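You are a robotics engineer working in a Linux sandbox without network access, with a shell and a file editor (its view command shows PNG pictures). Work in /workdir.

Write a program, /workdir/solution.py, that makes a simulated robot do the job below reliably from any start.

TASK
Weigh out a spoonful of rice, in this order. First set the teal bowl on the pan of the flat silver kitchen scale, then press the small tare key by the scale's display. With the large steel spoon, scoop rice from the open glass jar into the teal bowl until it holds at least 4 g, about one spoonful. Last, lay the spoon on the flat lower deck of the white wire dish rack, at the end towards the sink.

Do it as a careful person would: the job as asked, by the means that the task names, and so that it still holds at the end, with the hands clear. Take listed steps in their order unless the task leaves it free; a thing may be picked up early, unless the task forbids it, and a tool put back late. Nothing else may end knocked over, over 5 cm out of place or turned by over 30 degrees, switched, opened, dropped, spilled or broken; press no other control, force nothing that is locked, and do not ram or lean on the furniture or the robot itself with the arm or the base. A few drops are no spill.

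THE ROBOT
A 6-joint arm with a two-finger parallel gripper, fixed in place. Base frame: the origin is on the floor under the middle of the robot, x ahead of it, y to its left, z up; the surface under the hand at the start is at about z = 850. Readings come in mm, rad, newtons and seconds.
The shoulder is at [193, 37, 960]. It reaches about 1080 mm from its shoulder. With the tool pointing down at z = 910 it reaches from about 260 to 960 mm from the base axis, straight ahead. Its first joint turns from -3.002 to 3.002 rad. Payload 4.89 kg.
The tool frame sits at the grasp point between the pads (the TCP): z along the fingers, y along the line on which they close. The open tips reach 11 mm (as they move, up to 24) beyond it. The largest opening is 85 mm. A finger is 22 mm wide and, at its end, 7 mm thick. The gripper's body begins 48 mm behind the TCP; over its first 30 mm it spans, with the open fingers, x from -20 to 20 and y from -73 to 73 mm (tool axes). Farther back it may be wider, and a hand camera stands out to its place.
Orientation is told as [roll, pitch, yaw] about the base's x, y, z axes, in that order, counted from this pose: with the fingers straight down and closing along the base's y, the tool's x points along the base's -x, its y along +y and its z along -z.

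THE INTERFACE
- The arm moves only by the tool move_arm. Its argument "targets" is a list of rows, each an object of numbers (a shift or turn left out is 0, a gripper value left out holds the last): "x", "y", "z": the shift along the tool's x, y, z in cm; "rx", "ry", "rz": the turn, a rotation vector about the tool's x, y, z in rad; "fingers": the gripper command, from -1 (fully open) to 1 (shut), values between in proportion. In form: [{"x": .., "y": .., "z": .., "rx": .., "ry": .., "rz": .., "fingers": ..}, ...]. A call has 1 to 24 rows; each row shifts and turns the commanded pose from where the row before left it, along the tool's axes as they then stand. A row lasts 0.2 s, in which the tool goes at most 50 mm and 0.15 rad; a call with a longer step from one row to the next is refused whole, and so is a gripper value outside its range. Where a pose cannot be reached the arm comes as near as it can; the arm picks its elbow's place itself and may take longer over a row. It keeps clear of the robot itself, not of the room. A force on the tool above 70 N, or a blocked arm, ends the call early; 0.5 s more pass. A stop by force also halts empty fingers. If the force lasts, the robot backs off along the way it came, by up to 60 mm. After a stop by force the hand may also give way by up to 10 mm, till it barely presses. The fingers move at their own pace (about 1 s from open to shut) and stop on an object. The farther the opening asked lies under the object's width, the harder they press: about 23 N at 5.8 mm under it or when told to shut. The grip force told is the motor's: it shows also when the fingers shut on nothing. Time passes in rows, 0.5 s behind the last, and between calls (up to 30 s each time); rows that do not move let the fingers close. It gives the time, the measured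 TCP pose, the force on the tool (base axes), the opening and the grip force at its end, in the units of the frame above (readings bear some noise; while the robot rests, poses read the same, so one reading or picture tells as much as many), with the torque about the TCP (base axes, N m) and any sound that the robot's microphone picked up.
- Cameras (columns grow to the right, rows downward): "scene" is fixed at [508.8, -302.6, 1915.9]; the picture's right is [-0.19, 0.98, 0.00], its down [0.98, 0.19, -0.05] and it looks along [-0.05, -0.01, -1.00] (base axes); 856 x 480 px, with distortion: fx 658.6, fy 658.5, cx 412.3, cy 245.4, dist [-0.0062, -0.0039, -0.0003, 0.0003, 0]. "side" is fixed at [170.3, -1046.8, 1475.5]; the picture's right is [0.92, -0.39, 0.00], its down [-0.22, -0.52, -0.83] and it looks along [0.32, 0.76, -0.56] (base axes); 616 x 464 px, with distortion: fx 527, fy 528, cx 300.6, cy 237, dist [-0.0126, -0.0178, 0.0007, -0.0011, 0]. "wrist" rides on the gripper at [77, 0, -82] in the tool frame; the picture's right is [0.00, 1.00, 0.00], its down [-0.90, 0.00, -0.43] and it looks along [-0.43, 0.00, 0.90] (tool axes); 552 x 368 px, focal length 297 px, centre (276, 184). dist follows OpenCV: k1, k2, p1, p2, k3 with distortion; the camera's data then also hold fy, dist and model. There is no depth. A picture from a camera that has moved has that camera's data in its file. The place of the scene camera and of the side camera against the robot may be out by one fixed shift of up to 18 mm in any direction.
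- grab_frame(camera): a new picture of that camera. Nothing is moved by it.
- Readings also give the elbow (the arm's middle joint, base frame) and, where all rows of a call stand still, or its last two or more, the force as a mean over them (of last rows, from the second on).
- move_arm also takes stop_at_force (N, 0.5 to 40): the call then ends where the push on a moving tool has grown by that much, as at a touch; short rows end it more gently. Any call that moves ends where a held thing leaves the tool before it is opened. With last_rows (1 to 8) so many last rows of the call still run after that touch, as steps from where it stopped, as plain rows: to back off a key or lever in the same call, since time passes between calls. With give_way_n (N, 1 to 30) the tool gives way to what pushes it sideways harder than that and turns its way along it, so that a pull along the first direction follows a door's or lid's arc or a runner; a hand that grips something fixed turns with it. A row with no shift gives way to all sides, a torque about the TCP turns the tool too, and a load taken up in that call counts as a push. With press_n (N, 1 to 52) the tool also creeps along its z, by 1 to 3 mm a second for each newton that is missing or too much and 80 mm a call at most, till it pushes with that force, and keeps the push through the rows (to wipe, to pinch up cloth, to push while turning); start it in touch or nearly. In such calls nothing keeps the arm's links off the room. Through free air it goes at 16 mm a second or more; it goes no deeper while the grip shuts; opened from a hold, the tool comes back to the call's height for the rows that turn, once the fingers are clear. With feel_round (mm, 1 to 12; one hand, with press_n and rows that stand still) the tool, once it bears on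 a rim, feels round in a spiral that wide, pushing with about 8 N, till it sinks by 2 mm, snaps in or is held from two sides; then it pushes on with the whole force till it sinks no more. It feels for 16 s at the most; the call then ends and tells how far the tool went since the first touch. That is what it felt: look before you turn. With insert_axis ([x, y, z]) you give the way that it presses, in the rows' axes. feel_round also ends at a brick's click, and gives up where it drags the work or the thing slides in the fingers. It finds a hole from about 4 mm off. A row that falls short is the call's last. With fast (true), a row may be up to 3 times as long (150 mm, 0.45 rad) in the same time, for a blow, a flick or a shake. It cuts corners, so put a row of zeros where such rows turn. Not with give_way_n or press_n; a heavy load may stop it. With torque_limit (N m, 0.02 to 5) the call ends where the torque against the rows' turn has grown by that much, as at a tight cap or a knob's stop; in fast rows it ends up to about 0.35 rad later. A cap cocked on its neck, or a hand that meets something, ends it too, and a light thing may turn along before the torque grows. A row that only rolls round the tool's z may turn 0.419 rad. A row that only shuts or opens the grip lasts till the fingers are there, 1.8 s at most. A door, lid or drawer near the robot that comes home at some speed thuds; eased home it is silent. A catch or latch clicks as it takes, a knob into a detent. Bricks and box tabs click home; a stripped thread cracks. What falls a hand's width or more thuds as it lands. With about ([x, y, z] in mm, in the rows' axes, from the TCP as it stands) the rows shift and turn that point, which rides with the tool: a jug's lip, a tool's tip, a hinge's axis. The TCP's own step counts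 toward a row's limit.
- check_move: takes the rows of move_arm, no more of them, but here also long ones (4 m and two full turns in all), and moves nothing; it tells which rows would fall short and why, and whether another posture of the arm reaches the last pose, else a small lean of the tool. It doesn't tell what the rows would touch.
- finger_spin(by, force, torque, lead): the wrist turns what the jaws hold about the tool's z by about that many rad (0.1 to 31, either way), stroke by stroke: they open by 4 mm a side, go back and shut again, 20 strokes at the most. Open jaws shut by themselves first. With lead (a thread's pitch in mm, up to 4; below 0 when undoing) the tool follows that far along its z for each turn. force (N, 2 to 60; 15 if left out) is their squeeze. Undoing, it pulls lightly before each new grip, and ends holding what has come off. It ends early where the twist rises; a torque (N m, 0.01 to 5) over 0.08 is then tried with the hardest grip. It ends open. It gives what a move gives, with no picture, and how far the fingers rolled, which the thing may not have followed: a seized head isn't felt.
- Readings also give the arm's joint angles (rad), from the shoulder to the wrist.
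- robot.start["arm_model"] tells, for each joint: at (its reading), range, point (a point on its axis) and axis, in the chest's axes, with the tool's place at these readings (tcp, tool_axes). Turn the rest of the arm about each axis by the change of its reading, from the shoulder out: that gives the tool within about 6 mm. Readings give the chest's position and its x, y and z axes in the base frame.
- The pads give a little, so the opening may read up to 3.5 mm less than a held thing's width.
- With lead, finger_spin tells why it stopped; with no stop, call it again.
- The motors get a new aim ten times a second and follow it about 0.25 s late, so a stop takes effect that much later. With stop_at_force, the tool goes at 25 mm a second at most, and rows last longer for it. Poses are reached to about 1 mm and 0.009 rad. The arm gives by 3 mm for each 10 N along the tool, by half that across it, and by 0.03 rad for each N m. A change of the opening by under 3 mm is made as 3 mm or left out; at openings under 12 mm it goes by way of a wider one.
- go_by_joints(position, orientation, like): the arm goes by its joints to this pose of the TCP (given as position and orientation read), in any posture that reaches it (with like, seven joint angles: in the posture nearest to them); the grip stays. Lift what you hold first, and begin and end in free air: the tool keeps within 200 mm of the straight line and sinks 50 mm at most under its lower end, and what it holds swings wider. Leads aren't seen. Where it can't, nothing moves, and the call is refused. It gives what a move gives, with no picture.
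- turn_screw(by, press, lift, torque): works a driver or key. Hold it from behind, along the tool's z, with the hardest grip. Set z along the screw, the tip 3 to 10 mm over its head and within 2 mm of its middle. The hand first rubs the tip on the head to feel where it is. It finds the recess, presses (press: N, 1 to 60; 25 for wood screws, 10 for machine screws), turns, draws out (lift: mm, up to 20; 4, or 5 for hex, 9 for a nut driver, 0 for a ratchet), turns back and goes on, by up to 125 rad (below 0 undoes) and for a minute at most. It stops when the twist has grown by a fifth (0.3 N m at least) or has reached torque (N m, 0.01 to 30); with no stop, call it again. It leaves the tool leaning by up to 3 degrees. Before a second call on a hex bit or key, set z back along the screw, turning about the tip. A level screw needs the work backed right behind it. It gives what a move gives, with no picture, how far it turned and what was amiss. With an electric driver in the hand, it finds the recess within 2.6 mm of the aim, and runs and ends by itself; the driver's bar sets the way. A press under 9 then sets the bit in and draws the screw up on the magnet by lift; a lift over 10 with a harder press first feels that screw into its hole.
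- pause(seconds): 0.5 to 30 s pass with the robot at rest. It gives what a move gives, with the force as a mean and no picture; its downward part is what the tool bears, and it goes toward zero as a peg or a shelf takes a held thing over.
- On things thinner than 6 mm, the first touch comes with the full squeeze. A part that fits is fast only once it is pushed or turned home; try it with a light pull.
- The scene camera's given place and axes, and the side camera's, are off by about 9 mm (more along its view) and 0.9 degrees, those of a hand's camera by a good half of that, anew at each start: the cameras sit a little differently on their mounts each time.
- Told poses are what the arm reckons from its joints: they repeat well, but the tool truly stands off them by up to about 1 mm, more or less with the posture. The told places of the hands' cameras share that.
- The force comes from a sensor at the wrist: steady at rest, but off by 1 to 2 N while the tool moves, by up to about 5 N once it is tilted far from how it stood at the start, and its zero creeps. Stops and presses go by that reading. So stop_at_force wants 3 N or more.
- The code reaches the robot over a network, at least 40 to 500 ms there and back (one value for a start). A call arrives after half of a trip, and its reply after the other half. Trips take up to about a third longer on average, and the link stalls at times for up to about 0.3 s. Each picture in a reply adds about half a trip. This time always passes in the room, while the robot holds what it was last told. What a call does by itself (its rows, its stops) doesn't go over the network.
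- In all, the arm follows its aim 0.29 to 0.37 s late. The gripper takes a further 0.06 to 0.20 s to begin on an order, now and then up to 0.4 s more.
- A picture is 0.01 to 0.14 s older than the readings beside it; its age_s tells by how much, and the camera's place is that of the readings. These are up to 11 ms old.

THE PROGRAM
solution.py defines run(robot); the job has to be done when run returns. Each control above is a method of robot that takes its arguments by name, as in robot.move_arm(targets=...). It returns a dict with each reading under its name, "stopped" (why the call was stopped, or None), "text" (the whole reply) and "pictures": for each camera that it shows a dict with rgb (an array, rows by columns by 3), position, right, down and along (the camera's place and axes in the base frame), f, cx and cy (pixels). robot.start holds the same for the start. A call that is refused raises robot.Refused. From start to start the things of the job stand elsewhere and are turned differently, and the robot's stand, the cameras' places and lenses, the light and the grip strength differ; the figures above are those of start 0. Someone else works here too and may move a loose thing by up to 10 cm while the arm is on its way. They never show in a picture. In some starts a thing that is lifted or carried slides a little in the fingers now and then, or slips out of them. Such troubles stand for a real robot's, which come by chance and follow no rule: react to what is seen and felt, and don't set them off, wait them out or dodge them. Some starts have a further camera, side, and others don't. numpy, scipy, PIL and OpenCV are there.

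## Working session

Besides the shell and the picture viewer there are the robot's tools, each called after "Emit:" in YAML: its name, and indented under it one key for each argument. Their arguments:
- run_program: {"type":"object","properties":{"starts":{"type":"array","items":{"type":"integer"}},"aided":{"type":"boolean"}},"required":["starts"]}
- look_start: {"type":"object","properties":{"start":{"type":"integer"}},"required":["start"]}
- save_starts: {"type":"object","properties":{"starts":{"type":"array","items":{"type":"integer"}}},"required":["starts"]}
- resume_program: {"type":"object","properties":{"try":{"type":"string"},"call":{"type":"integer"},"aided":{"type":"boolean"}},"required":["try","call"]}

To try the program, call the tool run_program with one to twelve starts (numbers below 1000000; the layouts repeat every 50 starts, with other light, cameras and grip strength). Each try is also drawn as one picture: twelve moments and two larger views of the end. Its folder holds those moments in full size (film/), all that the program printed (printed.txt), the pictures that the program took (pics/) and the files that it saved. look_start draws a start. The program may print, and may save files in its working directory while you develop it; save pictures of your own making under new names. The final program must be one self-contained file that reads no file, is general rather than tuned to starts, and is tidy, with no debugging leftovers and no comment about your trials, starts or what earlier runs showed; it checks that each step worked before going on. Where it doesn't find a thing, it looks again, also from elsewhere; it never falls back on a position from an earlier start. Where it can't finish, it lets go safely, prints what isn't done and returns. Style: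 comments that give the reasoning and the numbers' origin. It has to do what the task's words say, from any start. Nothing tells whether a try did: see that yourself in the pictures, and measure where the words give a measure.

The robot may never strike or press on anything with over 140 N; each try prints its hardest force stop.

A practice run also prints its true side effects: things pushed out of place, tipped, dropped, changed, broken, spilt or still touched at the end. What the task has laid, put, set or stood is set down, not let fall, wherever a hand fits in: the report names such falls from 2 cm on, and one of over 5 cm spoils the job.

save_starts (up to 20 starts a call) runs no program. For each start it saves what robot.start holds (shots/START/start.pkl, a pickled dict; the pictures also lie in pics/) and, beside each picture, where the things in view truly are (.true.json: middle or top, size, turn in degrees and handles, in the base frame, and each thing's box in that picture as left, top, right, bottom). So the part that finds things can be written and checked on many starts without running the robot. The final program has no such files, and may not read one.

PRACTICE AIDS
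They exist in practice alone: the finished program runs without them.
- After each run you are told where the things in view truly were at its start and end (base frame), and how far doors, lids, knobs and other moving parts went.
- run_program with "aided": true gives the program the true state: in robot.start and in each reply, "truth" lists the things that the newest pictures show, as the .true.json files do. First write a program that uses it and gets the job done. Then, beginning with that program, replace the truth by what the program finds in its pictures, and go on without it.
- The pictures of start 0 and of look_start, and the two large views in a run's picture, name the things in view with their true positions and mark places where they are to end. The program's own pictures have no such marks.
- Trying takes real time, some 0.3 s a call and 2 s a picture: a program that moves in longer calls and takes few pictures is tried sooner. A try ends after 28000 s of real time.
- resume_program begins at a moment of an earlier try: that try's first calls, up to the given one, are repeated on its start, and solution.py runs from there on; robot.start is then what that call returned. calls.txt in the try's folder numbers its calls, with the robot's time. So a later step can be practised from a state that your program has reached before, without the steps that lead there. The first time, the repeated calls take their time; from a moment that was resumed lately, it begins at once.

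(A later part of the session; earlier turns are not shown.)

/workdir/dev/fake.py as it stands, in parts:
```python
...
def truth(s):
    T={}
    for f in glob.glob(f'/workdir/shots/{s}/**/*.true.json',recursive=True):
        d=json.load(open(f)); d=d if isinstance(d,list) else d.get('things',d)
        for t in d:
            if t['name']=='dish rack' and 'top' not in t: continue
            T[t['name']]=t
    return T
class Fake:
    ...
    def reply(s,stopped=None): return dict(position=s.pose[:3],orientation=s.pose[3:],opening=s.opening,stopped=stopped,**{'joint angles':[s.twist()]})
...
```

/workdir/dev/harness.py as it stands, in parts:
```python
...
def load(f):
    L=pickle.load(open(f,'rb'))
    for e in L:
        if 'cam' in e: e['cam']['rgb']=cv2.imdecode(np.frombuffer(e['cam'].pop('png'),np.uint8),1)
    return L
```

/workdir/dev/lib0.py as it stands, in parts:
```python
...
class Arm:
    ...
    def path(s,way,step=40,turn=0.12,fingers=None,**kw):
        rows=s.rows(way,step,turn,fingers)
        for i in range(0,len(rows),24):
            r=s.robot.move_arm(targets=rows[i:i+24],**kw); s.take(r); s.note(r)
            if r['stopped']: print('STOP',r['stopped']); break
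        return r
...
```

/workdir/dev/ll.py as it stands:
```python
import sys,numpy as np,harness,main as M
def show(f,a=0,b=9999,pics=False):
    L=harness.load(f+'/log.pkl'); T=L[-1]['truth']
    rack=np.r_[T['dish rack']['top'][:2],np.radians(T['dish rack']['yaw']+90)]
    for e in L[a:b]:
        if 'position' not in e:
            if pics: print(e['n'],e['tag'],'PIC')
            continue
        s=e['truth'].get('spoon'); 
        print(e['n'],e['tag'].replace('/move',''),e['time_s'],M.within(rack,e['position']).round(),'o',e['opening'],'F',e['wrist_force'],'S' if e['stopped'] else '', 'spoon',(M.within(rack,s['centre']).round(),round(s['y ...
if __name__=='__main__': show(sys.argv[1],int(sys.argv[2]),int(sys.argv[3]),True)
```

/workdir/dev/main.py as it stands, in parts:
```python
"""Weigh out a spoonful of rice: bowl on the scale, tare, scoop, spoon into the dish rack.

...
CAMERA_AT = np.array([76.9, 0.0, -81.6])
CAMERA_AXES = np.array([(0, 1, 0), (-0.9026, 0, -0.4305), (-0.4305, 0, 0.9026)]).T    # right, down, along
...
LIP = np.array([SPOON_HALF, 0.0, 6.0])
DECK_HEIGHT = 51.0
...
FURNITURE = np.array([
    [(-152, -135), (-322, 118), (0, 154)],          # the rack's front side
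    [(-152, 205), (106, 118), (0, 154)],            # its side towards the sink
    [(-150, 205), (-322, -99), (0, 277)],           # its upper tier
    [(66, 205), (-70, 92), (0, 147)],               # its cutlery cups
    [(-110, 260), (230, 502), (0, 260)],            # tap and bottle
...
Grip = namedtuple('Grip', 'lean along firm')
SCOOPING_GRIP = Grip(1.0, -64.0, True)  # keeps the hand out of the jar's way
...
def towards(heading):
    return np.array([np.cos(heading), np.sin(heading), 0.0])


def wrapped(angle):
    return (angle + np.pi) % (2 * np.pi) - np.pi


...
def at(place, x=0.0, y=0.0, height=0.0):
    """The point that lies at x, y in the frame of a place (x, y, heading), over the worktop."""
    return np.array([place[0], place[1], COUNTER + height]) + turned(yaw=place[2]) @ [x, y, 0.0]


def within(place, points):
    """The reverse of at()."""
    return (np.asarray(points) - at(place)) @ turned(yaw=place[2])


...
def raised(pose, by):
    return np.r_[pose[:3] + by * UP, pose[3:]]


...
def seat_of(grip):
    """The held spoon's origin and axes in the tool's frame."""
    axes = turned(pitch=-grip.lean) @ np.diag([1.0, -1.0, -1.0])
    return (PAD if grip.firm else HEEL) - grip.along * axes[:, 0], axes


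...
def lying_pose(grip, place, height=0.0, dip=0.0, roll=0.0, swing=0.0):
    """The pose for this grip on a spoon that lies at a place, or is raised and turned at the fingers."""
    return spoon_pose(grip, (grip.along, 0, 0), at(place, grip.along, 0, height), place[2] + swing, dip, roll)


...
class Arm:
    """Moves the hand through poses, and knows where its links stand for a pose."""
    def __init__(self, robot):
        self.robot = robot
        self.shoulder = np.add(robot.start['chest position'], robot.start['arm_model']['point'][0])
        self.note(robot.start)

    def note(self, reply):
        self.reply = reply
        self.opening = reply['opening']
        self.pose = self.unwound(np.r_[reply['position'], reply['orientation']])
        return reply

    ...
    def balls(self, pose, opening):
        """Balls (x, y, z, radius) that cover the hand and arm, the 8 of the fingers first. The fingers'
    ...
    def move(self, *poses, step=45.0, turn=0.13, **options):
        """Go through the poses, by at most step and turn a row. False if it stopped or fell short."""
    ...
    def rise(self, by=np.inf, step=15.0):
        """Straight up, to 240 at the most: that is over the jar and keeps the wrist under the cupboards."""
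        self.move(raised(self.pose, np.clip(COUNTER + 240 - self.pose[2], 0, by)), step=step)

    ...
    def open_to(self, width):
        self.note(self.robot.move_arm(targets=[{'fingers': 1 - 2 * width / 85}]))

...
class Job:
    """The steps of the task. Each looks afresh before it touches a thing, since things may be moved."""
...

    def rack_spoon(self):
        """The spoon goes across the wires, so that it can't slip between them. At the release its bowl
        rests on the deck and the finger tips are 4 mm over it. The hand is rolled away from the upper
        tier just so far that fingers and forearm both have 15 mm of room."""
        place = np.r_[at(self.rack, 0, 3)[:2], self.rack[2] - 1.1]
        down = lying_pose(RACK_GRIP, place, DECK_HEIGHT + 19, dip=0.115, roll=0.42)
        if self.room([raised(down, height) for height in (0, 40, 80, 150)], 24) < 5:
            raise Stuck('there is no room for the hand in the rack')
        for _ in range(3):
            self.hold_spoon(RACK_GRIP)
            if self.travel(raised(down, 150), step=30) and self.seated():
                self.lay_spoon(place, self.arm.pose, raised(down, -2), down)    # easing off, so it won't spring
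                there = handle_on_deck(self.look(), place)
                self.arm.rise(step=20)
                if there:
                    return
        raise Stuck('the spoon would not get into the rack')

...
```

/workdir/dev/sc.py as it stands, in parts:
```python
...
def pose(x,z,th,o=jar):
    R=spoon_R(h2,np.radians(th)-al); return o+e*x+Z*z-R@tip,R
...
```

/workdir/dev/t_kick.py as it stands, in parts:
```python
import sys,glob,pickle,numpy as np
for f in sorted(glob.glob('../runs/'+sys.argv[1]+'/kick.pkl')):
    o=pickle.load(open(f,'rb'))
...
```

```bash
cd /workdir/dev; cp main.py ../solution.py; python3 ll.py ../runs/044_start58 1121 1129 | cut -c1-200; cat > t_slips.py <<'E'
import sys,glob,pickle,numpy as np
from main import *
for f in sorted(sum((glob.glob('../runs/'+a) for a in sys.argv[2:]),[])):
    try: L=pickle.load(open(f+'/log.pkl','rb'))
    except Exception: continue
    T=next((e['truth'] for e in L[::-1] if 'dish rack' in e['truth']),None)
    if not T: continue
    rack=np.r_[T['dish rack']['top'][:2],np.radians(T['dish rack']['yaw']+90)]
    def s(x): return '%4d %3d %3d %4d %3d'%(*within(rack,x['truth']['spoon']['centre']).round(),(x['truth']['spoon']['yaw']-np.degrees(rack[2])+180)%360-180,x['truth']['spoon']['tilt'])
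    for i,e in enumerate(L):
        if 'left the tool' in str(e.get('stopped')) and eval(sys.argv[1]):
            print(f[8:].replace('_start','.'),e['n'],e['tag'].replace('/travel/move','').replace('/<genexpr>','')[-14:],'%s/%d'%(e['stopped'].split()[3][:-1],e['rows']),'hand',within(rack,e['position']).round().astype(int),s(e),s(L[min(i+3,len(L)-1)]),sep='|')
E
python3 t_slips.py "'slide' not in e['tag'] and 'take_spoon' not in e['tag']" '02[6-9]*' '03*' '04*'
```

```text
1121 go/hold_spoon/take_spoon/touch 1907.2 [-375.  226.   26.] o 26.7 F [-0.4, 0.3, 1.5] S spoon (array([-359.,  193.,    3.]), -64, 0)
1122 go/hold_spoon/take_spoon 1908.2 [-375.  226.   26.] o 26.7 F [-0.4, 0.4, 1.1]  spoon (array([-359.,  193.,    3.]), -64, 0)
1123 go/hold_spoon/take_spoon/unmoved/look PIC
1124 go/hold_spoon/take_spoon/shut/open_to 1910.9 [-375.  226.   27.] o 12.0 F [0.1, 0.3, 2.7]  spoon (array([-359.,  193.,    3.]), -64, 0)
1125 go/hold_spoon/take_spoon 1912.0 [-375.  226.   29.] o 12.0 F [-0.2, 0.4, 0.6]  spoon (array([-359.,  193.,    6.]), -64, 0)
1126 go/hold_spoon/lay_on_edge/slide_spoon 1915.9 [-455.  251.   30.] o 0.0 F [-0.2, 0.2, 1.4] S spoon (array([-475.,  227.,   -6.]), -6, 19)
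1127 go/hold_spoon/lay_on_edge/slide_spoon/release_spoon/rise 1917.5 [-455.  251.   90.] o 0.0 F [-0.4, -0.1, 0.4]  spoon (array([-613.,  217., -847.]), -75, 0)
1128 go/hold_spoon/look PIC
027.16|151|/scoop/come_by|5/18|hand|[-488  257  156]|-615 222 -779  115  80|-812 612 -847  115   0
027.60|155|/scoop/come_by|5/20|hand|[-492  268  176]|-436 259   2  -29 178|-436 259   2  -29 178
028.18|1|go/move|4/4|hand|[-473  265  162]|-441 243   5  -27  15|-440 244   3  -27   0
029.60|0||5/0|hand|[-492  268  176]|-436 259   2  -29 178|-436 259   2  -29 178
031.60|0||5/0|hand|[-492  268  176]|-436 259   2  -29 178|-436 259   2  -29 178
031.60|80|oon/lift_spoon|5/5|hand|[-409  228   46]|-356 200   3  -28   0|-356 200   3  -28   0
032.18|2|go/lift_spoon|7/8|hand|[-410  229  183]|-367 208   3  -30   0|-367 208   3  -30   0
034.58|196|oon/lift_spoon|5/5|hand|[-409  228   46]|-362 202   3  -29   0|-362 202   3  -29   0
036.100|100|oon/lift_spoon|5/5|hand|[-420  236   38]|-358 200   3  -29   0|-358 200   3  -29   0
036.108|153|lay_spoon/move|8/8|hand|[-37  58  85]|   8  16  58  -73  21|  10  17  55  -73   0
044.19|649|go/move|6/6|hand|[-398  241   33]|-352 193   3  -70   0|-352 193   3  -70   0
044.19|890|oon/lift_spoon|5/5|hand|[-412  225   46]|-358 196   3  -27   0|-358 196   3  -27   0
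044.30|392|oon/lift_spoon|7/8|hand|[-413  226  189]|-371 204   3  -29   0|-371 204   3  -29   0
044.30|500|oon/lift_spoon|5/5|hand|[-412  227   46]|-378 208   3  -28   0|-378 208   3  -28   0
044.30|525|oon/lift_spoon|5/5|hand|[-412  226   46]|-397 219   3  -27   0|-397 219   3  -27   0
044.30|938|oon/lift_spoon|7/8|hand|[-413  227  190]|-375 208   3  -28   0|-375 208   3  -28   0
044.30|1330|oon/lift_spoon|5/5|hand|[-413  226   45]|-386 212   3  -27   0|-386 212   3  -27   0
044.30|1370|go|8/8|hand|[-398  242   63]|-346 203   3  -56   0|-346 203   3  -56   0
044.58|68|go/move|6/6|hand|[-396  244   35]|-358 192   3  -67   0|-358 192   3  -67   0
044.58|168|oon/lift_spoon|5/5|hand|[-410  228   46]|-358 197   3  -29   0|-358 197   3  -29   0
044.58|302|oon/lift_spoon|1/5|hand|[-482  265   46]|-426 235   3  -30   0|-426 235   3  -30   0
044.58|754|go|8/8|hand|[-395  243   63]|-343 203   3  -55   0|-343 203   3  -55   0
044.58|1079|go|8/8|hand|[-395  244   62]|-345 203   3  -55   0|-345 203   3  -55   0
```

```bash
cd /workdir/dev; python3 t_slips.py "'slide' in e['tag'] and within(rack,e['position'])[0]<-425" '03*' '04*' | cut -d'|' -f1,2,4,6-; python3 - <<'E'
import json,numpy as np
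from main import *
j=json.load(open('../runs/038_start33/pics/099_wrist.json')); A=np.array([j[k] for k in('right','down','along')]).T@CAMERA_AXES.T; p=np.array(j['position'])-A@CAMERA_AT
rack=np.array([642,-596,np.radians(-42)]); o,ax=seat_of(SCOOPING_GRIP)
print('tcp',within(rack,p).round(),'spoon mid',within(rack,p+A@o).round(),'lip',within(rack,p+A@(o+ax@LIP)).round(),'jar',within(rack,[381,-487,924]).round())
import pickle,glob
for k in range(20):
    T={t['name']+('' if 'top' in t or t['name']!='dish rack' else 'b'):t for f in glob.glob(f'../shots/{k}/pics/*.true.json') for t in (lambda j:j if isinstance(j,list) else j['things'])(json.load(open(f)))}
    r=np.r_[T['dish rack']['top'][:2],np.radians(T['dish rack']['yaw']+90)]
    print(within(r,T['rice jar']['centre'])[:2].round(),end=' ')
E
```

```text
036.101|62|1/1|[-459  248   29]|-437 226   3  -15   0|-437 226   3  -15   0
044.19|486|14/14|[-457  250   30]|-413 231   3  -24   0|-413 231   3  -24   0
044.19|583|14/14|[-456  249   30]|-406 229   3  -26   0|-406 229   3  -26   0
044.19|842|14/14|[-456  250   30]|-419 232   3  -24   0|-419 232   3  -24   0
044.19|1093|14/14|[-458  249   30]|-423 232   3  -29   0|-423 232   3  -29   0
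044.30|103|12/12|[-458  251   30]|-412 226   3  -20   0|-412 226   3  -20   0
044.30|739|12/12|[-458  251   30]|-418 234   3  -23   0|-418 234   3  -23   0
044.30|1341|13/13|[-457  251   30]|-417 235   3  -23   0|-417 235   3  -23   0
044.58|900|12/12|[-454  252   29]|-408 226   3  -17   0|-408 226   3  -17   0
044.58|912|12/12|[-433  240   30]|-421 230   3  -27   0|-421 230   3  -27   0
044.58|1126|14/14|[-455  251   30]|-475 227  -6   -6  19|-613 217 -847  -75   0
tcp [-381.   67.  282.] spoon mid [-355.   14.  231.] lip [-319.  -59.  183.] jar [-267.  -94.   74.]
[-275.  -49.] [-238.  -46.] [-232.  -92.] [-258.  -36.] [-357.  -61.] [-252.  -54.] [-231.  -77.] [-235.  -88.] [-312.  -72.] [-239.  -85.] [-365.  -87.] [-275.  -74.] [-233.  -45.] [-300.  -88.] [-254.  -91.] [-312.  -66.] [-307.  -81.] [-232.  -46.] [-318.  -92.] [-327.  -83.] 
```

```bash
cd /workdir/dev; cat > exp_30.py <<'E'
import sys; sys.path.insert(0,'/workdir/dev')
import harness,pickle,os
from main import *
def go(robot):
    st=pickle.load(open('/workdir/shots/30/start.pkl','rb'))
    robot.start=dict(robot.start,arm_model=st['arm_model']); robot.start.setdefault('chest position',st['chest position'])
    arm=Arm(robot); rack=np.array([596,-603,np.radians(-45)])
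    def say(w):
        s=robot.truth['spoon']; print(w,within(rack,arm.pose[:3])[2].round(1),within(rack,s['centre']).round(1),round(s['yaw']+45),s['tilt'],arm.reply['wrist_force'][2],end=' | ')
    up=2+os.urandom(1)[0]/255
    arm.move(raised(arm.pose,up)); say('up %.1f'%up)
    arm.open_to(24); say('open'); arm.rise(60); say('rise')
def run(robot): harness.go(robot,go)
E
cp exp_30.py ../solution.py
```

```text
(no output)
```

Emit:
resume_program:
  try: "038_start30"
  call: 154
  aided: true

```text
start 30: the program ran to its end; ended at 311 s after 3 calls; force stops 0; side effects: none; picture: runs/045_start30/film.png
truly, at the start (base frame, mm): bowl middle [592.0, -88.0, 880.0], turned 85.0 degrees; kitchen scale pan top [212.0, -571.0, 868.0], turned -135.0 degrees; kitchen scale tare button middle [99.0, -536.0, 869.0], slid to -0.0 (shut 0.0, open 2.0); spoon middle [396.0, -246.0, 853.0], turned -135.0 degrees; rice jar middle [360.0, -437.0, 924.0], turned 58.0 degrees; dish rack top [596.0, -603.0, 901.0], turned -135.0 degrees; kitchen scale middle [199.0, -558.0, 859.0], turned -135.0 degrees; hob power key middle [99.0, -667.0, 856.0], slid to -0.0 (shut 0.0, open 2.0); back ring key middle [60.0, -706.0, 856.0], slid to -0.0 (shut 0.0, open 2.0); front ring key middle [21.0, -745.0, 856.0], slid to -0.0 (shut 0.0, open 2.0)
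truly, at the end (base frame, mm): bowl middle [214.0, -567.0, 898.0], turned 85.0 degrees; kitchen scale pan top [212.0, -571.0, 868.0], turned -135.0 degrees; kitchen scale tare button middle [99.0, -536.0, 869.0], slid to -0.0 (shut 0.0, open 2.0); spoon middle [595.0, -593.0, 905.0], turned -112.0 degrees; rice jar middle [360.0, -437.0, 924.0], turned 58.0 degrees; dish rack top [596.0, -603.0, 901.0], turned -135.0 degrees; cutlery cup middle [686.0, -675.0, 948.0], turned -135.0 degrees; dish rack middle [547.0, -695.0, 988.0], turned -135.0 degrees; lid middle [496.0, -416.0, 858.0], turned 135.0 degrees; drip tray middle [547.0, -695.0, 869.0], turned -135.0 degrees; tap spout middle [897.0, -359.0, 902.0], turned to 0.0 degrees (shut -28.0, open 28.0); washing-up liquid middle [984.0, -467.0, 963.0], turned -135.0 degrees; kitchen tap middle [955.0, -359.0, 943.0], turned to -0.0 degrees (shut 0.0, open 28.0); kitchen scale middle [199.0, -558.0, 859.0], turned -135.0 degrees
truly, parts that move: kitchen scale tare button slides from 0 (shut) to 2 (open) mm: -0 at the start, -0 to -0 on the way, -0 at the end; hob power key slides from 0 (shut) to 2 (open) mm: -0 at the start, -0 to -0 on the way, -0 at the end; back ring key slides from 0 (shut) to 2 (open) mm: -0 at the start, -0 to -0 on the way, -0 at the end; front ring key slides from 0 (shut) to 2 (open) mm: -0 at the start, -0 to -0 on the way, -0 at the end; tap spout turns from -28 (shut) to 28 (open) degrees: 0 at the start, 0 to 0 on the way, 0 at the end; kitchen tap turns from 0 (shut) to 28 (open) degrees: -0 at the start, -0 to -0 on the way, -0 at the end
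up 2.6 85.6 [-4.2  1.4 67. ] -63 24 -1.0 | open 85.7 [-7.8  6.4 55. ] -67 0 -0.6 | rise 145.8 [-7.8  6.4 55. ] -67 0 -0.7 | calls 4 pics 0 t 311.4 real 16
```

Emit:
resume_program:
  try: "038_start30"
  call: 154
  aided: true

```text
start 30: the program ran to its end; ended at 311 s after 3 calls; force stops 0; side effects: spoon doesn't lie flat; picture: runs/046_start30/film.png
truly, at the start (base frame, mm): bowl middle [592.0, -88.0, 880.0], turned 85.0 degrees; kitchen scale pan top [212.0, -571.0, 868.0], turned -135.0 degrees; kitchen scale tare button middle [99.0, -536.0, 869.0], slid to -0.0 (shut 0.0, open 2.0); spoon middle [396.0, -246.0, 853.0], turned -135.0 degrees; rice jar middle [360.0, -437.0, 924.0], turned 58.0 degrees; dish rack top [596.0, -603.0, 901.0], turned -135.0 degrees; kitchen scale middle [199.0, -558.0, 859.0], turned -135.0 degrees; hob power key middle [99.0, -667.0, 856.0], slid to -0.0 (shut 0.0, open 2.0); back ring key middle [60.0, -706.0, 856.0], slid to -0.0 (shut 0.0, open 2.0); front ring key middle [21.0, -745.0, 856.0], slid to -0.0 (shut 0.0, open 2.0)
truly, at the end (base frame, mm): bowl middle [214.0, -567.0, 898.0], turned 85.0 degrees; kitchen scale pan top [212.0, -571.0, 868.0], turned -135.0 degrees; kitchen scale tare button middle [99.0, -536.0, 869.0], slid to -0.0 (shut 0.0, open 2.0); spoon middle [640.0, -616.0, 916.0], turned -109.0 degrees; rice jar middle [360.0, -437.0, 924.0], turned 58.0 degrees; dish rack top [596.0, -603.0, 901.0], turned -135.0 degrees; cutlery cup middle [689.0, -678.0, 948.0], turned -132.0 degrees; dish rack middle [547.0, -695.0, 988.0], turned -135.0 degrees; lid middle [496.0, -416.0, 858.0], turned 135.0 degrees; drip tray middle [547.0, -695.0, 869.0], turned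 -135.0 degrees; tap spout middle [897.0, -359.0, 902.0], turned to 0.0 degrees (shut -28.0, open 28.0); washing-up liquid middle [984.0, -467.0, 963.0], turned -135.0 degrees; kitchen tap middle [955.0, -359.0, 943.0], turned to -0.0 degrees (shut 0.0, open 28.0); kitchen scale middle [199.0, -558.0, 859.0], turned -135.0 degrees
truly, parts that move: kitchen scale tare button slides from 0 (shut) to 2 (open) mm: -0 at the start, -0 to -0 on the way, -0 at the end; hob power key slides from 0 (shut) to 2 (open) mm: -0 at the start, -0 to -0 on the way, -0 at the end; back ring key slides from 0 (shut) to 2 (open) mm: -0 at the start, -0 to -0 on the way, -0 at the end; front ring key slides from 0 (shut) to 2 (open) mm: -0 at the start, -0 to -0 on the way, -0 at the end; tap spout turns from -28 (shut) to 28 (open) degrees: 0 at the start, 0 to 0 on the way, 0 at the end; kitchen tap turns from 0 (shut) to 28 (open) degrees: -0 at the start, -0 to -0 on the way, -0 at the end
up 2.1 85.4 [-4.2  1.4 67. ] -63 24 -0.7 | open 85.5 [30.4 16.3 62. ] -64 30 -0.7 | rise 145.0 [40.3 21.9 66. ] -64 103 -0.5 | calls 4 pics 0 t 311.4 real 18
```

Emit:
resume_program:
  try: "038_start30"
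  call: 154
  aided: true

```text
start 30: the program ran to its end; ended at 311 s after 3 calls; force stops 0; side effects: none; picture: runs/047_start30/film.png
truly, at the start (base frame, mm): bowl middle [592.0, -88.0, 880.0], turned 85.0 degrees; kitchen scale pan top [212.0, -571.0, 868.0], turned -135.0 degrees; kitchen scale tare button middle [99.0, -536.0, 869.0], slid to -0.0 (shut 0.0, open 2.0); spoon middle [396.0, -246.0, 853.0], turned -135.0 degrees; rice jar middle [360.0, -437.0, 924.0], turned 58.0 degrees; dish rack top [596.0, -603.0, 901.0], turned -135.0 degrees; kitchen scale middle [199.0, -558.0, 859.0], turned -135.0 degrees; hob power key middle [99.0, -667.0, 856.0], slid to -0.0 (shut 0.0, open 2.0); back ring key middle [60.0, -706.0, 856.0], slid to -0.0 (shut 0.0, open 2.0); front ring key middle [21.0, -745.0, 856.0], slid to -0.0 (shut 0.0, open 2.0)
truly, at the end (base frame, mm): bowl middle [214.0, -567.0, 898.0], turned 85.0 degrees; kitchen scale pan top [212.0, -571.0, 868.0], turned -135.0 degrees; kitchen scale tare button middle [99.0, -536.0, 869.0], slid to -0.0 (shut 0.0, open 2.0); spoon middle [595.0, -595.0, 905.0], turned -112.0 degrees; rice jar middle [360.0, -437.0, 924.0], turned 58.0 degrees; dish rack top [596.0, -603.0, 901.0], turned -135.0 degrees; cutlery cup middle [686.0, -675.0, 948.0], turned -135.0 degrees; dish rack middle [547.0, -695.0, 988.0], turned -135.0 degrees; lid middle [496.0, -416.0, 858.0], turned 135.0 degrees; drip tray middle [547.0, -695.0, 869.0], turned -135.0 degrees; tap spout middle [897.0, -359.0, 902.0], turned to 0.0 degrees (shut -28.0, open 28.0); washing-up liquid middle [984.0, -467.0, 963.0], turned -135.0 degrees; kitchen tap middle [955.0, -359.0, 943.0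], turned to -0.0 degrees (shut 0.0, open 28.0); kitchen scale middle [199.0, -558.0, 859.0], turned -135.0 degrees
truly, parts that move: kitchen scale tare button slides from 0 (shut) to 2 (open) mm: -0 at the start, -0 to -0 on the way, -0 at the end; hob power key slides from 0 (shut) to 2 (open) mm: -0 at the start, -0 to -0 on the way, -0 at the end; back ring key slides from 0 (shut) to 2 (open) mm: -0 at the start, -0 to -0 on the way, -0 at the end; front ring key slides from 0 (shut) to 2 (open) mm: -0 at the start, -0 to -0 on the way, -0 at the end; tap spout turns from -28 (shut) to 28 (open) degrees: 0 at the start, 0 to 0 on the way, 0 at the end; kitchen tap turns from 0 (shut) to 28 (open) degrees: -0 at the start, -0 to -0 on the way, -0 at the end
up 3.0 85.9 [-4.2  1.4 67. ] -63 24 -1.1 | open 86.0 [-6.4  4.9 55. ] -67 0 -0.6 | rise 146.1 [-6.4  4.9 55. ] -67 0 -0.7 | calls 4 pics 0 t 311.4 real 15
```

```bash
cd /workdir/dev; python3 - <<'E'
import cv2
im=cv2.imread('../runs/046_start30/film.png'); print(im.shape); cv2.imwrite('m1.png',im[600:])
E
cat > t_rel2.py <<'E'
import sys,glob,pickle,numpy as np
from main import *
R=[]
for f in sorted(glob.glob('../runs/0[1-4]*')):
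    try: L=pickle.load(open(f+'/log.pkl','rb')); T=L[-1]['truth']; rack=np.r_[T['dish rack']['top'][:2],np.radians(T['dish rack']['yaw']+90)]
    except Exception: continue
    def s(x):
        t=x['truth']['spoon']; c=within(rack,t['centre']); h=np.radians(t['yaw'])-rack[2]; b=c+67*towards(h); return [b[0],b[1],c[2],np.degrees(wrapped(h)),t['tilt']]
    for i,e in enumerate(L):
        if 'rack_spoon' in e['tag'] and 'hold_spoon' not in e['tag'] and e['tag'].endswith('open_to'):
            R.append((s(L[i-1]),s(L[-1]),f[8:].replace('_start','.')))
for a,b,n in sorted(R): print('%s %.1f,%d,%d>%.1f,%d,%.1f,%d'%(n,a[0],a[1],a[4],b[0],b[1],b[2],b[4]),end=' ; ')
E
python3 t_rel2.py
```

```text
(1000, 1280, 3)
027.19 -131.8,141,125>-117.4,78,54.0,179 ; 027.18 -125.7,136,133>-112.8,84,54.0,179 ; 014.3 21.3,-54,0>21.3,-54,55.0,0 ; 017.9 22.0,-52,11>22.7,-51,55.0,0 ; 017.4 22.7,-50,11>23.4,-49,55.0,0 ; 019.8 22.9,-50,11>22.9,-50,55.0,0 ; 017.7 23.2,-48,10>22.5,-48,55.0,0 ; 017.8 23.6,-50,11>24.3,-50,55.0,0 ; 026.2 24.6,-57,25>26.6,-55,55.0,0 ; 026.57 26.2,-58,25>28.0,-55,55.0,0 ; 027.17 26.3,-56,25>28.2,-54,55.0,0 ; 034.69 26.4,-55,24>29.7,-51,55.0,0 ; 024.10 26.6,-54,13>28.0,-53,55.0,0 ; 027.53 26.6,-58,24>28.6,-56,55.0,0 ; 026.64 26.8,-60,25>27.4,-57,55.0,0 ; 036.113 27.2,-55,25>25.9,-54,55.0,0 ; 027.15 27.5,-58,25>28.0,-56,55.0,0 ; 024.5 27.7,-53,13>30.4,-52,55.0,0 ; 034.59 27.8,-57,24>28.8,-55,55.0,0 ; 024.3 27.9,-53,13>27.8,-52,55.0,0 ; 026.50 28.1,-58,24>28.8,-56,55.0,0 ; 036.101 28.1,-56,25>31.5,-52,55.0,0 ; 024.12 28.2,-56,13>29.9,-53,55.0,0 ; 034.58 28.3,-59,23>-14.5,-118,56.0,174 ; 027.51 28.3,-59,23>30.6,-55,55.0,0 ; 036.107 28.4,-54,24>30.2,-52,55.0,0 ; 040.33 28.4,-57,21>29.7,-54,55.0,0 ; 034.68 28.5,-56,24>31.2,-53,55.0,0 ; 027.56 28.7,-55,24>30.1,-53,55.0,0 ; 036.100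 28.7,-55,25>31.9,-52,55.0,0 ; 034.65 28.7,-55,25>30.9,-52,55.0,0 ; 027.63 28.7,-57,25>30.2,-54,55.0,0 ; 034.67 28.8,-56,24>30.0,-53,55.0,0 ; 036.114 28.8,-56,19>29.0,-55,55.0,0 ; 036.112 28.9,-56,20>25.7,-58,55.0,0 ; 026.62 28.9,-56,24>29.7,-53,55.0,0 ; 027.55 28.9,-58,24>29.8,-56,55.0,0 ; 040.30 29.0,-59,24>29.4,-57,55.0,0 ; 036.103 29.2,-56,19>29.8,-54,55.0,0 ; 027.62 29.2,-57,25>32.6,-53,55.0,0 ; 032.18 29.2,-55,23>31.8,-53,55.0,0 ; 034.66 29.3,-58,25>25.5,-56,55.0,0 ; 024.7 29.5,-51,13>31.5,-49,55.0,0 ; 024.1 29.6,-56,11>29.2,-54,55.0,0 ; 034.60 29.7,-55,22>30.0,-54,55.0,0 ; 024.13 29.8,-58,13>29.0,-56,55.0,0 ; 024.0 29.8,-55,12>30.6,-54,55.0,0 ; 024.6 30.0,-55,12>30.6,-54,55.0,0 ; 024.11 30.2,-54,10>30.1,-52,55.0,0 ; 036.105 30.2,-52,19>30.0,-51,55.0,0 ; 036.102 30.7,-56,22>32.8,-51,55.0,0 ; 034.16 30.7,-58,25>32.5,-53,55.0,0 ; 024.14 30.9,-53,13>32.5,-50,55.0,0 ; 034.61 31.1,-55,25>30.6,-53,55.0,0 ; 033.19 31.4,-54,22>34.1,-51,55.0,0 ; 034.19 31.6,-56,23>39.0,-55,55.0,0 ; 036.54 31.9,-55,21>32.7,-53,55.0,0 ; 024.2 32.2,-54,11>32.2,-53,55.0,0 ; 036.106 32.2,-58,21>33.3,-55,55.0,0 ; 
```

View /workdir/dev/m1.png

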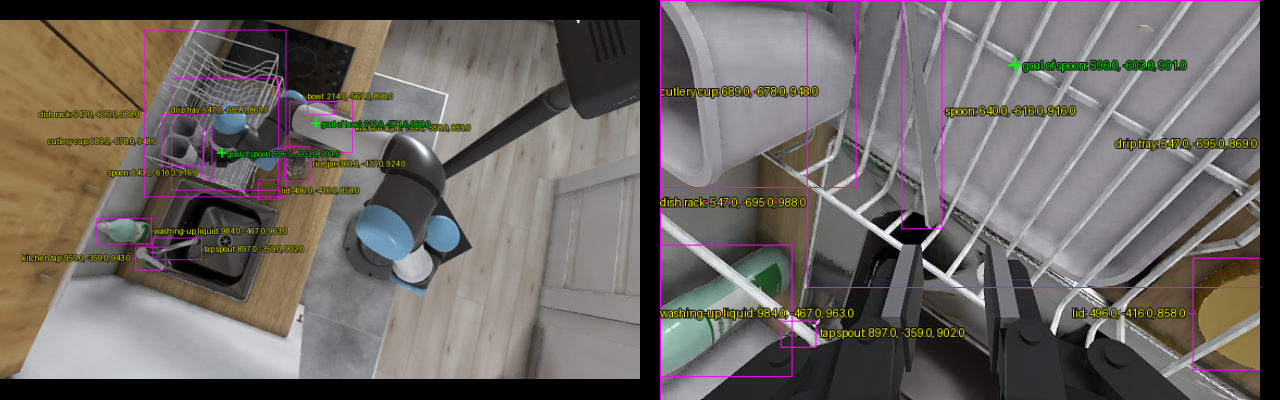

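```bash
cd /workdir/dev; cat > t_bowls.py <<'E'
import glob,pickle,numpy as np,cv2
tiles=[]
def add(im,n):
    t=cv2.resize(im[0:100,226:326],(200,200),interpolation=cv2.INTER_CUBIC); cv2.putText(t,n,(2,195),0,0.5,(0,0,255),1); tiles.append(t)
add(cv2.imread('../runs/038_start30/pics/176_wrist.png'),'038.30 KICK')
for f in sorted(glob.glob('../runs/03[46]_*'))+glob.glob('../runs/040_start30'):
    L=pickle.load(open(f+'/log.pkl','rb'))
    c=[e for e in L if 'cam' in e and e['tag'].startswith('rack_spoon') and 'unmoved' in e['tag']]
    n=f[8:].replace('_start','.')
    if c: add(cv2.imdecode(np.frombuffer(c[-1]['cam']['png'],np.uint8),1),n+' KICK'*(n in('034.58','034.19')))
tiles=tiles[:24]
cv2.imwrite('m1.png',np.vstack([np.hstack(tiles[i:i+8]) for i in range(0,len(tiles),8)]))
E
python3 t_bowls.py
```

```text
(no output)
```

View /workdir/dev/m1.png

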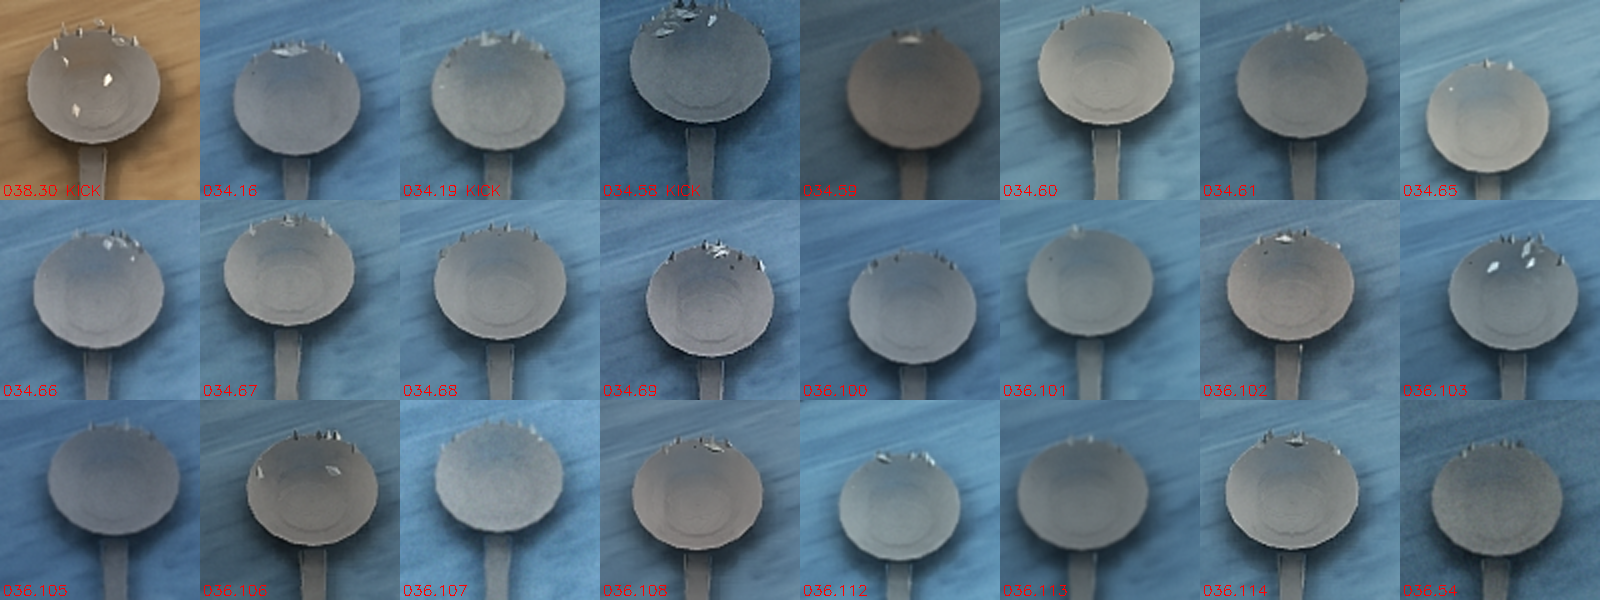

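```bash
cd /workdir/dev; cat rackopt7.py; cat > rackopt8.py <<'E'
import sys,pickle,glob,json,types,numpy as np
from main import *
def job(k):
    st=pickle.load(open(f'../shots/{k}/start.pkl','rb')); J=Job(types.SimpleNamespace(start=st))
    T={t['name']+('' if 'top' in t or t['name']!='dish rack' else 'b'):t for f in glob.glob(f'../shots/{k}/pics/*.true.json') for t in (lambda j:j if isinstance(j,list) else j['things'])(json.load(open(f)))}
    J.rack=np.r_[T['dish rack']['top'][:2],np.radians(T['dish rack']['yaw']+90)]
    J.scale.place=np.r_[T['kitchen scale pan']['top'][:2],J.rack[2]]; J.jar.place=np.r_[T['rice jar']['centre'][:2],0]
    return J
def room(J,p,roll):
    x,y,h,lean=p; g=Grip(lean,-64.,True)
    fing=np.r_[at(J.rack,x,y)[:2],J.rack[2]+h]; place=np.r_[at(fing,64)[:2],fing[2]]
    down=lying_pose(g,place,DECK_HEIGHT+14+12*abs(roll),dip=0.1,roll=roll)
    ends=within(J.rack,[at(place,a,b) for a,b in((-95,0),(95,0),(67,20),(67,-20))])
    fit_=min(66-ends[:,0].max(),ends[:,0].min()+115,115-ends[:,1].max(),ends[:,1].min()+LIM)
    return min(J.room([raised(down,z) for z in(0,40,80)],20),fit_+8)
if __name__=='__main__':
  J=job(30); R=np.random.default_rng(0); print(within(J.rack,J.arm.shoulder).round())
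  for LIM in (95,170):
    for roll in (0,0.12,0.25):
        P=R.uniform([-90,-60,-3.1,-.5],[40,80,3.1,.8],(1500,4)); s=np.array([room(J,p,roll) for p in P]); out=[]
        for p in P[np.argsort(-s)[:5]]:
            r=minimize(lambda q:-room(J,q*[20,20,.2,.1],roll),p/[20,20,.2,.1],method='Nelder-Mead',options=dict(maxfev=250)); out.append((round(-r.fun),(r.x*[20,20,.2,.1]).round(2).tolist()))
        print(LIM,roll,sorted(out)[::-1][:3])
E
time python3 rackopt8.py
```

```text
import rackopt5
from rackopt5 import *
rackopt5.DECK_HEIGHT=55
for lean in (0.0,0.1,0.2):
  print('lean',lean)
  for J in [Js[k] for k in (5,7,3,0,8)]:
    out=[]
    for roll in (0.3,0.4,0.5):
        O=[((x,y,a),rooms(J,(x,y,a,lean,0.13,roll))) for x in (6,3,0,-3,-6,-9) for y in (6,3,0,-3,-6) for a in (-1.1,-1.0)]
        p,r=max(O,key=lambda o:min(o[1][:3])); out.append(f'{roll} {p} {np.round(r)}')
    print(*out,sep=' | ')
[-805.   47.  110.]
95 0 [(21, [1.65, -42.68, 2.24, -0.56]), (16, [-55.64, 23.96, -0.77, 0.25]), (14, [-66.13, -15.43, 0.68, 0.17])]
95 0.12 [(20, [-15.14, -57.09, 2.13, -0.59]), (19, [29.83, 33.47, -2.53, -0.51]), (15, [-80.9, 3.1, -0.49, -0.01])]
95 0.25 [(30, [15.96, 45.58, -2.3, -0.47]), (27, [-8.29, 62.32, -2.08, -0.41]), (26, [-10.55, 63.49, -2.06, -0.43])]
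170 0 [(24, [-17.8, -57.88, 2.08, -0.58]), (22, [-2.88, -44.27, 2.23, -0.55]), (22, [-32.72, -19.94, -1.03, 0.56])]
170 0.12 [(20, [-28.81, 47.94, -2.02, -0.32]), (19, [-24.4, -1.95, -1.08, 0.47]), (15, [-56.9, 23.43, -0.75, 0.16])]
170 0.25 [(23, [-18.79, -9.06, -1.17, 0.51]), (21, [-20.49, 6.84, -1.14, 0.39]), (19, [-31.59, 36.0, -2.0, -0.0])]
real	0m29.691s
user	0m28.869s
sys	0m0.089s
```

```bash
cd /workdir/dev; cat > rackopt9.py <<'E'
import rackopt8
from rackopt8 import *
rackopt8.LIM=99
Js=sorted((job(k) for k in range(20)),key=lambda J:within(J.rack,J.arm.shoulder)[1])
print([within(J.rack,J.arm.shoulder)[:2].round().tolist() for J in Js])
S=np.array([20,20,.2,.1])
for J in Js[0],Js[3],Js[10],Js[-1]:
    o=[]
    for roll in (0,0.1,0.2):
        r=min((minimize(lambda q:-room(J,q*S,roll),p/S,method='Nelder-Mead',options=dict(maxfev=400,initial_simplex=p/S+.5*np.eye(5,4))) for p in ([-55,24,-.77,.25],[-70,10,-.5,.1],[-40,40,-1,.25])),key=lambda r:r.fun)
        o.append('%.1f: %d %s'%(roll,-r.fun,(r.x*S).round(2).tolist()))
    print(within(J.rack,J.arm.shoulder)[:2].round(),*o,sep=' | ')
J=Js[10]
for p in ([-55,24,-.77,.25],):
    x,y,h,lean=p; g=Grip(lean,-64.,True); fing=np.r_[at(J.rack,x,y)[:2],J.rack[2]+h]; place=np.r_[at(fing,64)[:2],fing[2]]
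    for z in (0,40,80):
        b=J.arm.balls(raised(lying_pose(g,place,DECK_HEIGHT+14,dip=0.1),z),20); P=within(J.rack,b[:,:3])[:,None]
        d=np.linalg.norm(np.maximum(0,np.maximum(FURNITURE[...,0]-P,P-FURNITURE[...,1])),axis=2)-b[:,3:]
        print(z,[(int(d[:,k].min()),int(d[:,k].argmin())) for k in range(4)],len(b))
E
python3 rackopt9.py
```

```text
[[-839.0, -45.0], [-815.0, -39.0], [-825.0, -39.0], [-867.0, -33.0], [-839.0, -26.0], [-807.0, -24.0], [-873.0, -11.0], [-816.0, 0.0], [-832.0, 0.0], [-823.0, 1.0], [-791.0, 5.0], [-873.0, 12.0], [-864.0, 15.0], [-793.0, 22.0], [-791.0, 23.0], [-881.0, 26.0], [-856.0, 35.0], [-860.0, 38.0], [-788.0, 49.0], [-862.0, 52.0]]
[-839.  -45.] | 0.0: 10 [-84.45, -15.54, -0.42, 0.12] | 0.1: 11 [-43.55, 23.23, -0.84, 0.38] | 0.2: 13 [-39.53, 29.31, -0.89, 0.35]
[-867.  -33.] | 0.0: 9 [-59.75, 29.76, -0.8, 0.29] | 0.1: 12 [-44.36, 23.97, -0.84, 0.37] | 0.2: 13 [-39.78, 31.03, -0.89, 0.33]
[-791.    5.] | 0.0: 14 [-51.17, 21.24, -0.8, 0.33] | 0.1: 15 [-46.35, 27.3, -0.85, 0.31] | 0.2: 16 [-39.48, 34.9, -0.91, 0.27]
[-862.   52.] | 0.0: 16 [-55.65, 26.66, -0.79, 0.26] | 0.1: 16 [-47.97, 33.02, -0.85, 0.25] | 0.2: 17 [-39.34, 38.04, -0.93, 0.23]
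0 [(16, 39), (18, 11), (7, 55), (66, 28)] 69
40 [(29, 14), (30, 10), (32, 55), (84, 10)] 69
80 [(48, 12), (50, 8), (57, 28), (97, 8)] 69
```

```bash
cd /workdir/dev; cat t_fore.py | head -30; cat > t_fore2.py <<'E'
import glob,pickle,numpy as np,types
from main import *
for f in sorted(glob.glob('../runs/01[4-9]*')+glob.glob('../runs/02[0-5]*')):
    try: L=pickle.load(open(f+'/log.pkl','rb')); T=next(e['truth'] for e in L if 'dish rack' in e['truth']); rack=np.r_[T['dish rack']['top'][:2],np.radians(T['dish rack']['yaw']+90)]
    except Exception: continue
    k=int(f.split('start')[1])%50; arm=Arm(types.SimpleNamespace(start=pickle.load(open(f'../shots/{k}/start.pkl','rb'))))
    for i,e in enumerate(L):
        if 'rack_spoon' in e['tag'] and 'hold_spoon' not in e['tag'] and e['tag'].endswith('open_to'):
            b=arm.balls(np.r_[e['position'],e['orientation']],e['opening']); P=within(rack,b[:,:3])[:,None]
            d=np.linalg.norm(np.maximum(0,np.maximum(FURNITURE[...,0]-P,P-FURNITURE[...,1])),axis=2)-b[:,3:]
            print(f[8:],[(int(d[:,k].min()),int(d[:,k].argmin())) for k in range(3)],'rack moved',np.round(np.subtract(L[-1]['truth']['dish rack']['top'],T['dish rack']['top']),1),str(L[i-1]['stopped'])[:40],P[55,0].round())
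E
python3 t_fore2.py
```

```text
import pickle,sys,glob,numpy as np
from main import *
np.set_printoptions(precision=0,suppress=True)
def fk(S,q):
    m=S['arm_model']; P=np.array(m['point']+[m['tcp']]); A=np.array(m['axis'],float)
    for i in range(7):
        R=Rotation.from_rotvec(A[i]*(q[i]-m['at'][i])).as_matrix(); P[i+1:]=P[i]+(P[i+1:]-P[i])@R.T; A[i+1:]=A[i+1:]@R.T
    return P+S['chest position'],A
if __name__=='__main__':
 for r in sorted(glob.glob('../runs/0[12]*')):
    try: L=pickle.load(open(r+'/log.pkl','rb'))
    except Exception: continue
    s=int(r.split('start')[1])
    if s>=20: continue
    S=pickle.load(open(f'../shots/{s}/start.pkl','rb')); best=None
    for e in L:
        if 'joint angles' not in e or 'top' not in e['truth'].get('dish rack',()): continue
        T=e['truth']; rack=np.r_[T['dish rack']['top'][:2],np.radians(T['dish rack']['yaw']+90)]
        P,A=fk(S,e['joint angles']); f=P[4]-P[3]; f-=A[4]*(f@A[4]); f/=np.linalg.norm(f); F=np.array([f,-A[4],np.cross(f,-A[4])])
        c=F@(at(rack,-144,-99,277)-P[4]); hit=any('leant' in k for k in e)
        if hit: print(r[8:],e['n'],'HIT',c,round(np.hypot(c[0],c[2])),within(rack,P[4]))
        elif best is None or np.linalg.norm(c)<best[0]: best=(np.linalg.norm(c),e['n'],c,within(rack,P[4]))
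    if best and best[0]<80: print(r[8:],best[1],'free',best[2],round(np.hypot(best[2][0],best[2][2])),best[3])
014_start3 [(25, 43), (26, 40), (10, 54)] rack moved [0. 0. 0.] None [-202.  -49.  253.]
017_start4 [(19, 15), (23, 36), (0, 55)] rack moved [0. 0. 0.] None [-207.  -91.  294.]
017_start7 [(20, 15), (23, 36), (-2, 55)] rack moved [ 0. -1.  0.] None [-205.  -94.  291.]
017_start8 [(20, 15), (23, 36), (13, 55)] rack moved [0. 0. 0.] None [-219.  -78.  294.]
017_start9 [(20, 15), (23, 36), (10, 55)] rack moved [0. 0. 0.] None [-216.  -80.  295.]
019_start8 [(19, 15), (25, 36), (15, 55)] rack moved [0. 0. 0.] None [-219.  -78.  298.]
024_start0 [(17, 15), (18, 11), (4, 55)] rack moved [0. 0. 0.] None [-206.  -84.  305.]
024_start1 [(15, 15), (18, 11), (1, 55)] rack moved [0. 0. 0.] None [-204.  -90.  304.]
024_start10 [(12, 15), (18, 11), (0, 55)] rack moved [0. 0. 0.] None [-203.  -95.  306.]
024_start11 [(15, 15), (18, 11), (6, 55)] rack moved [0. 0. 0.] None [-209.  -86.  305.]
024_start12 [(15, 15), (21, 11), (0, 55)] rack moved [1. 0. 0.] None [-199.  -98.  310.]
024_start13 [(15, 15), (20, 11), (6, 55)] rack moved [0. 0. 0.] None [-208.  -88.  307.]
024_start14 [(17, 15), (19, 11), (0, 55)] rack moved [ 0. -1.  0.] None [-200.  -96.  309.]
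024_start2 [(16, 15), (18, 11), (1, 55)] rack moved [0. 0. 0.] None [-204.  -90.  304.]
024_start3 [(15, 15), (17, 11), (0, 55)] rack moved [-1. -1.  0.] None [-202.  -91.  306.]
024_start5 [(16, 15), (18, 11), (-1, 55)] rack moved [ 1. -2.  0.] None [-200.  -95.  308.]
024_start6 [(15, 15), (17, 11), (2, 55)] rack moved [0. 0. 0.] None [-206.  -89.  304.]
024_start7 [(16, 15), (16, 11), (0, 55)] rack moved [ 1. -1.  0.] None [-199.  -93.  310.]
```

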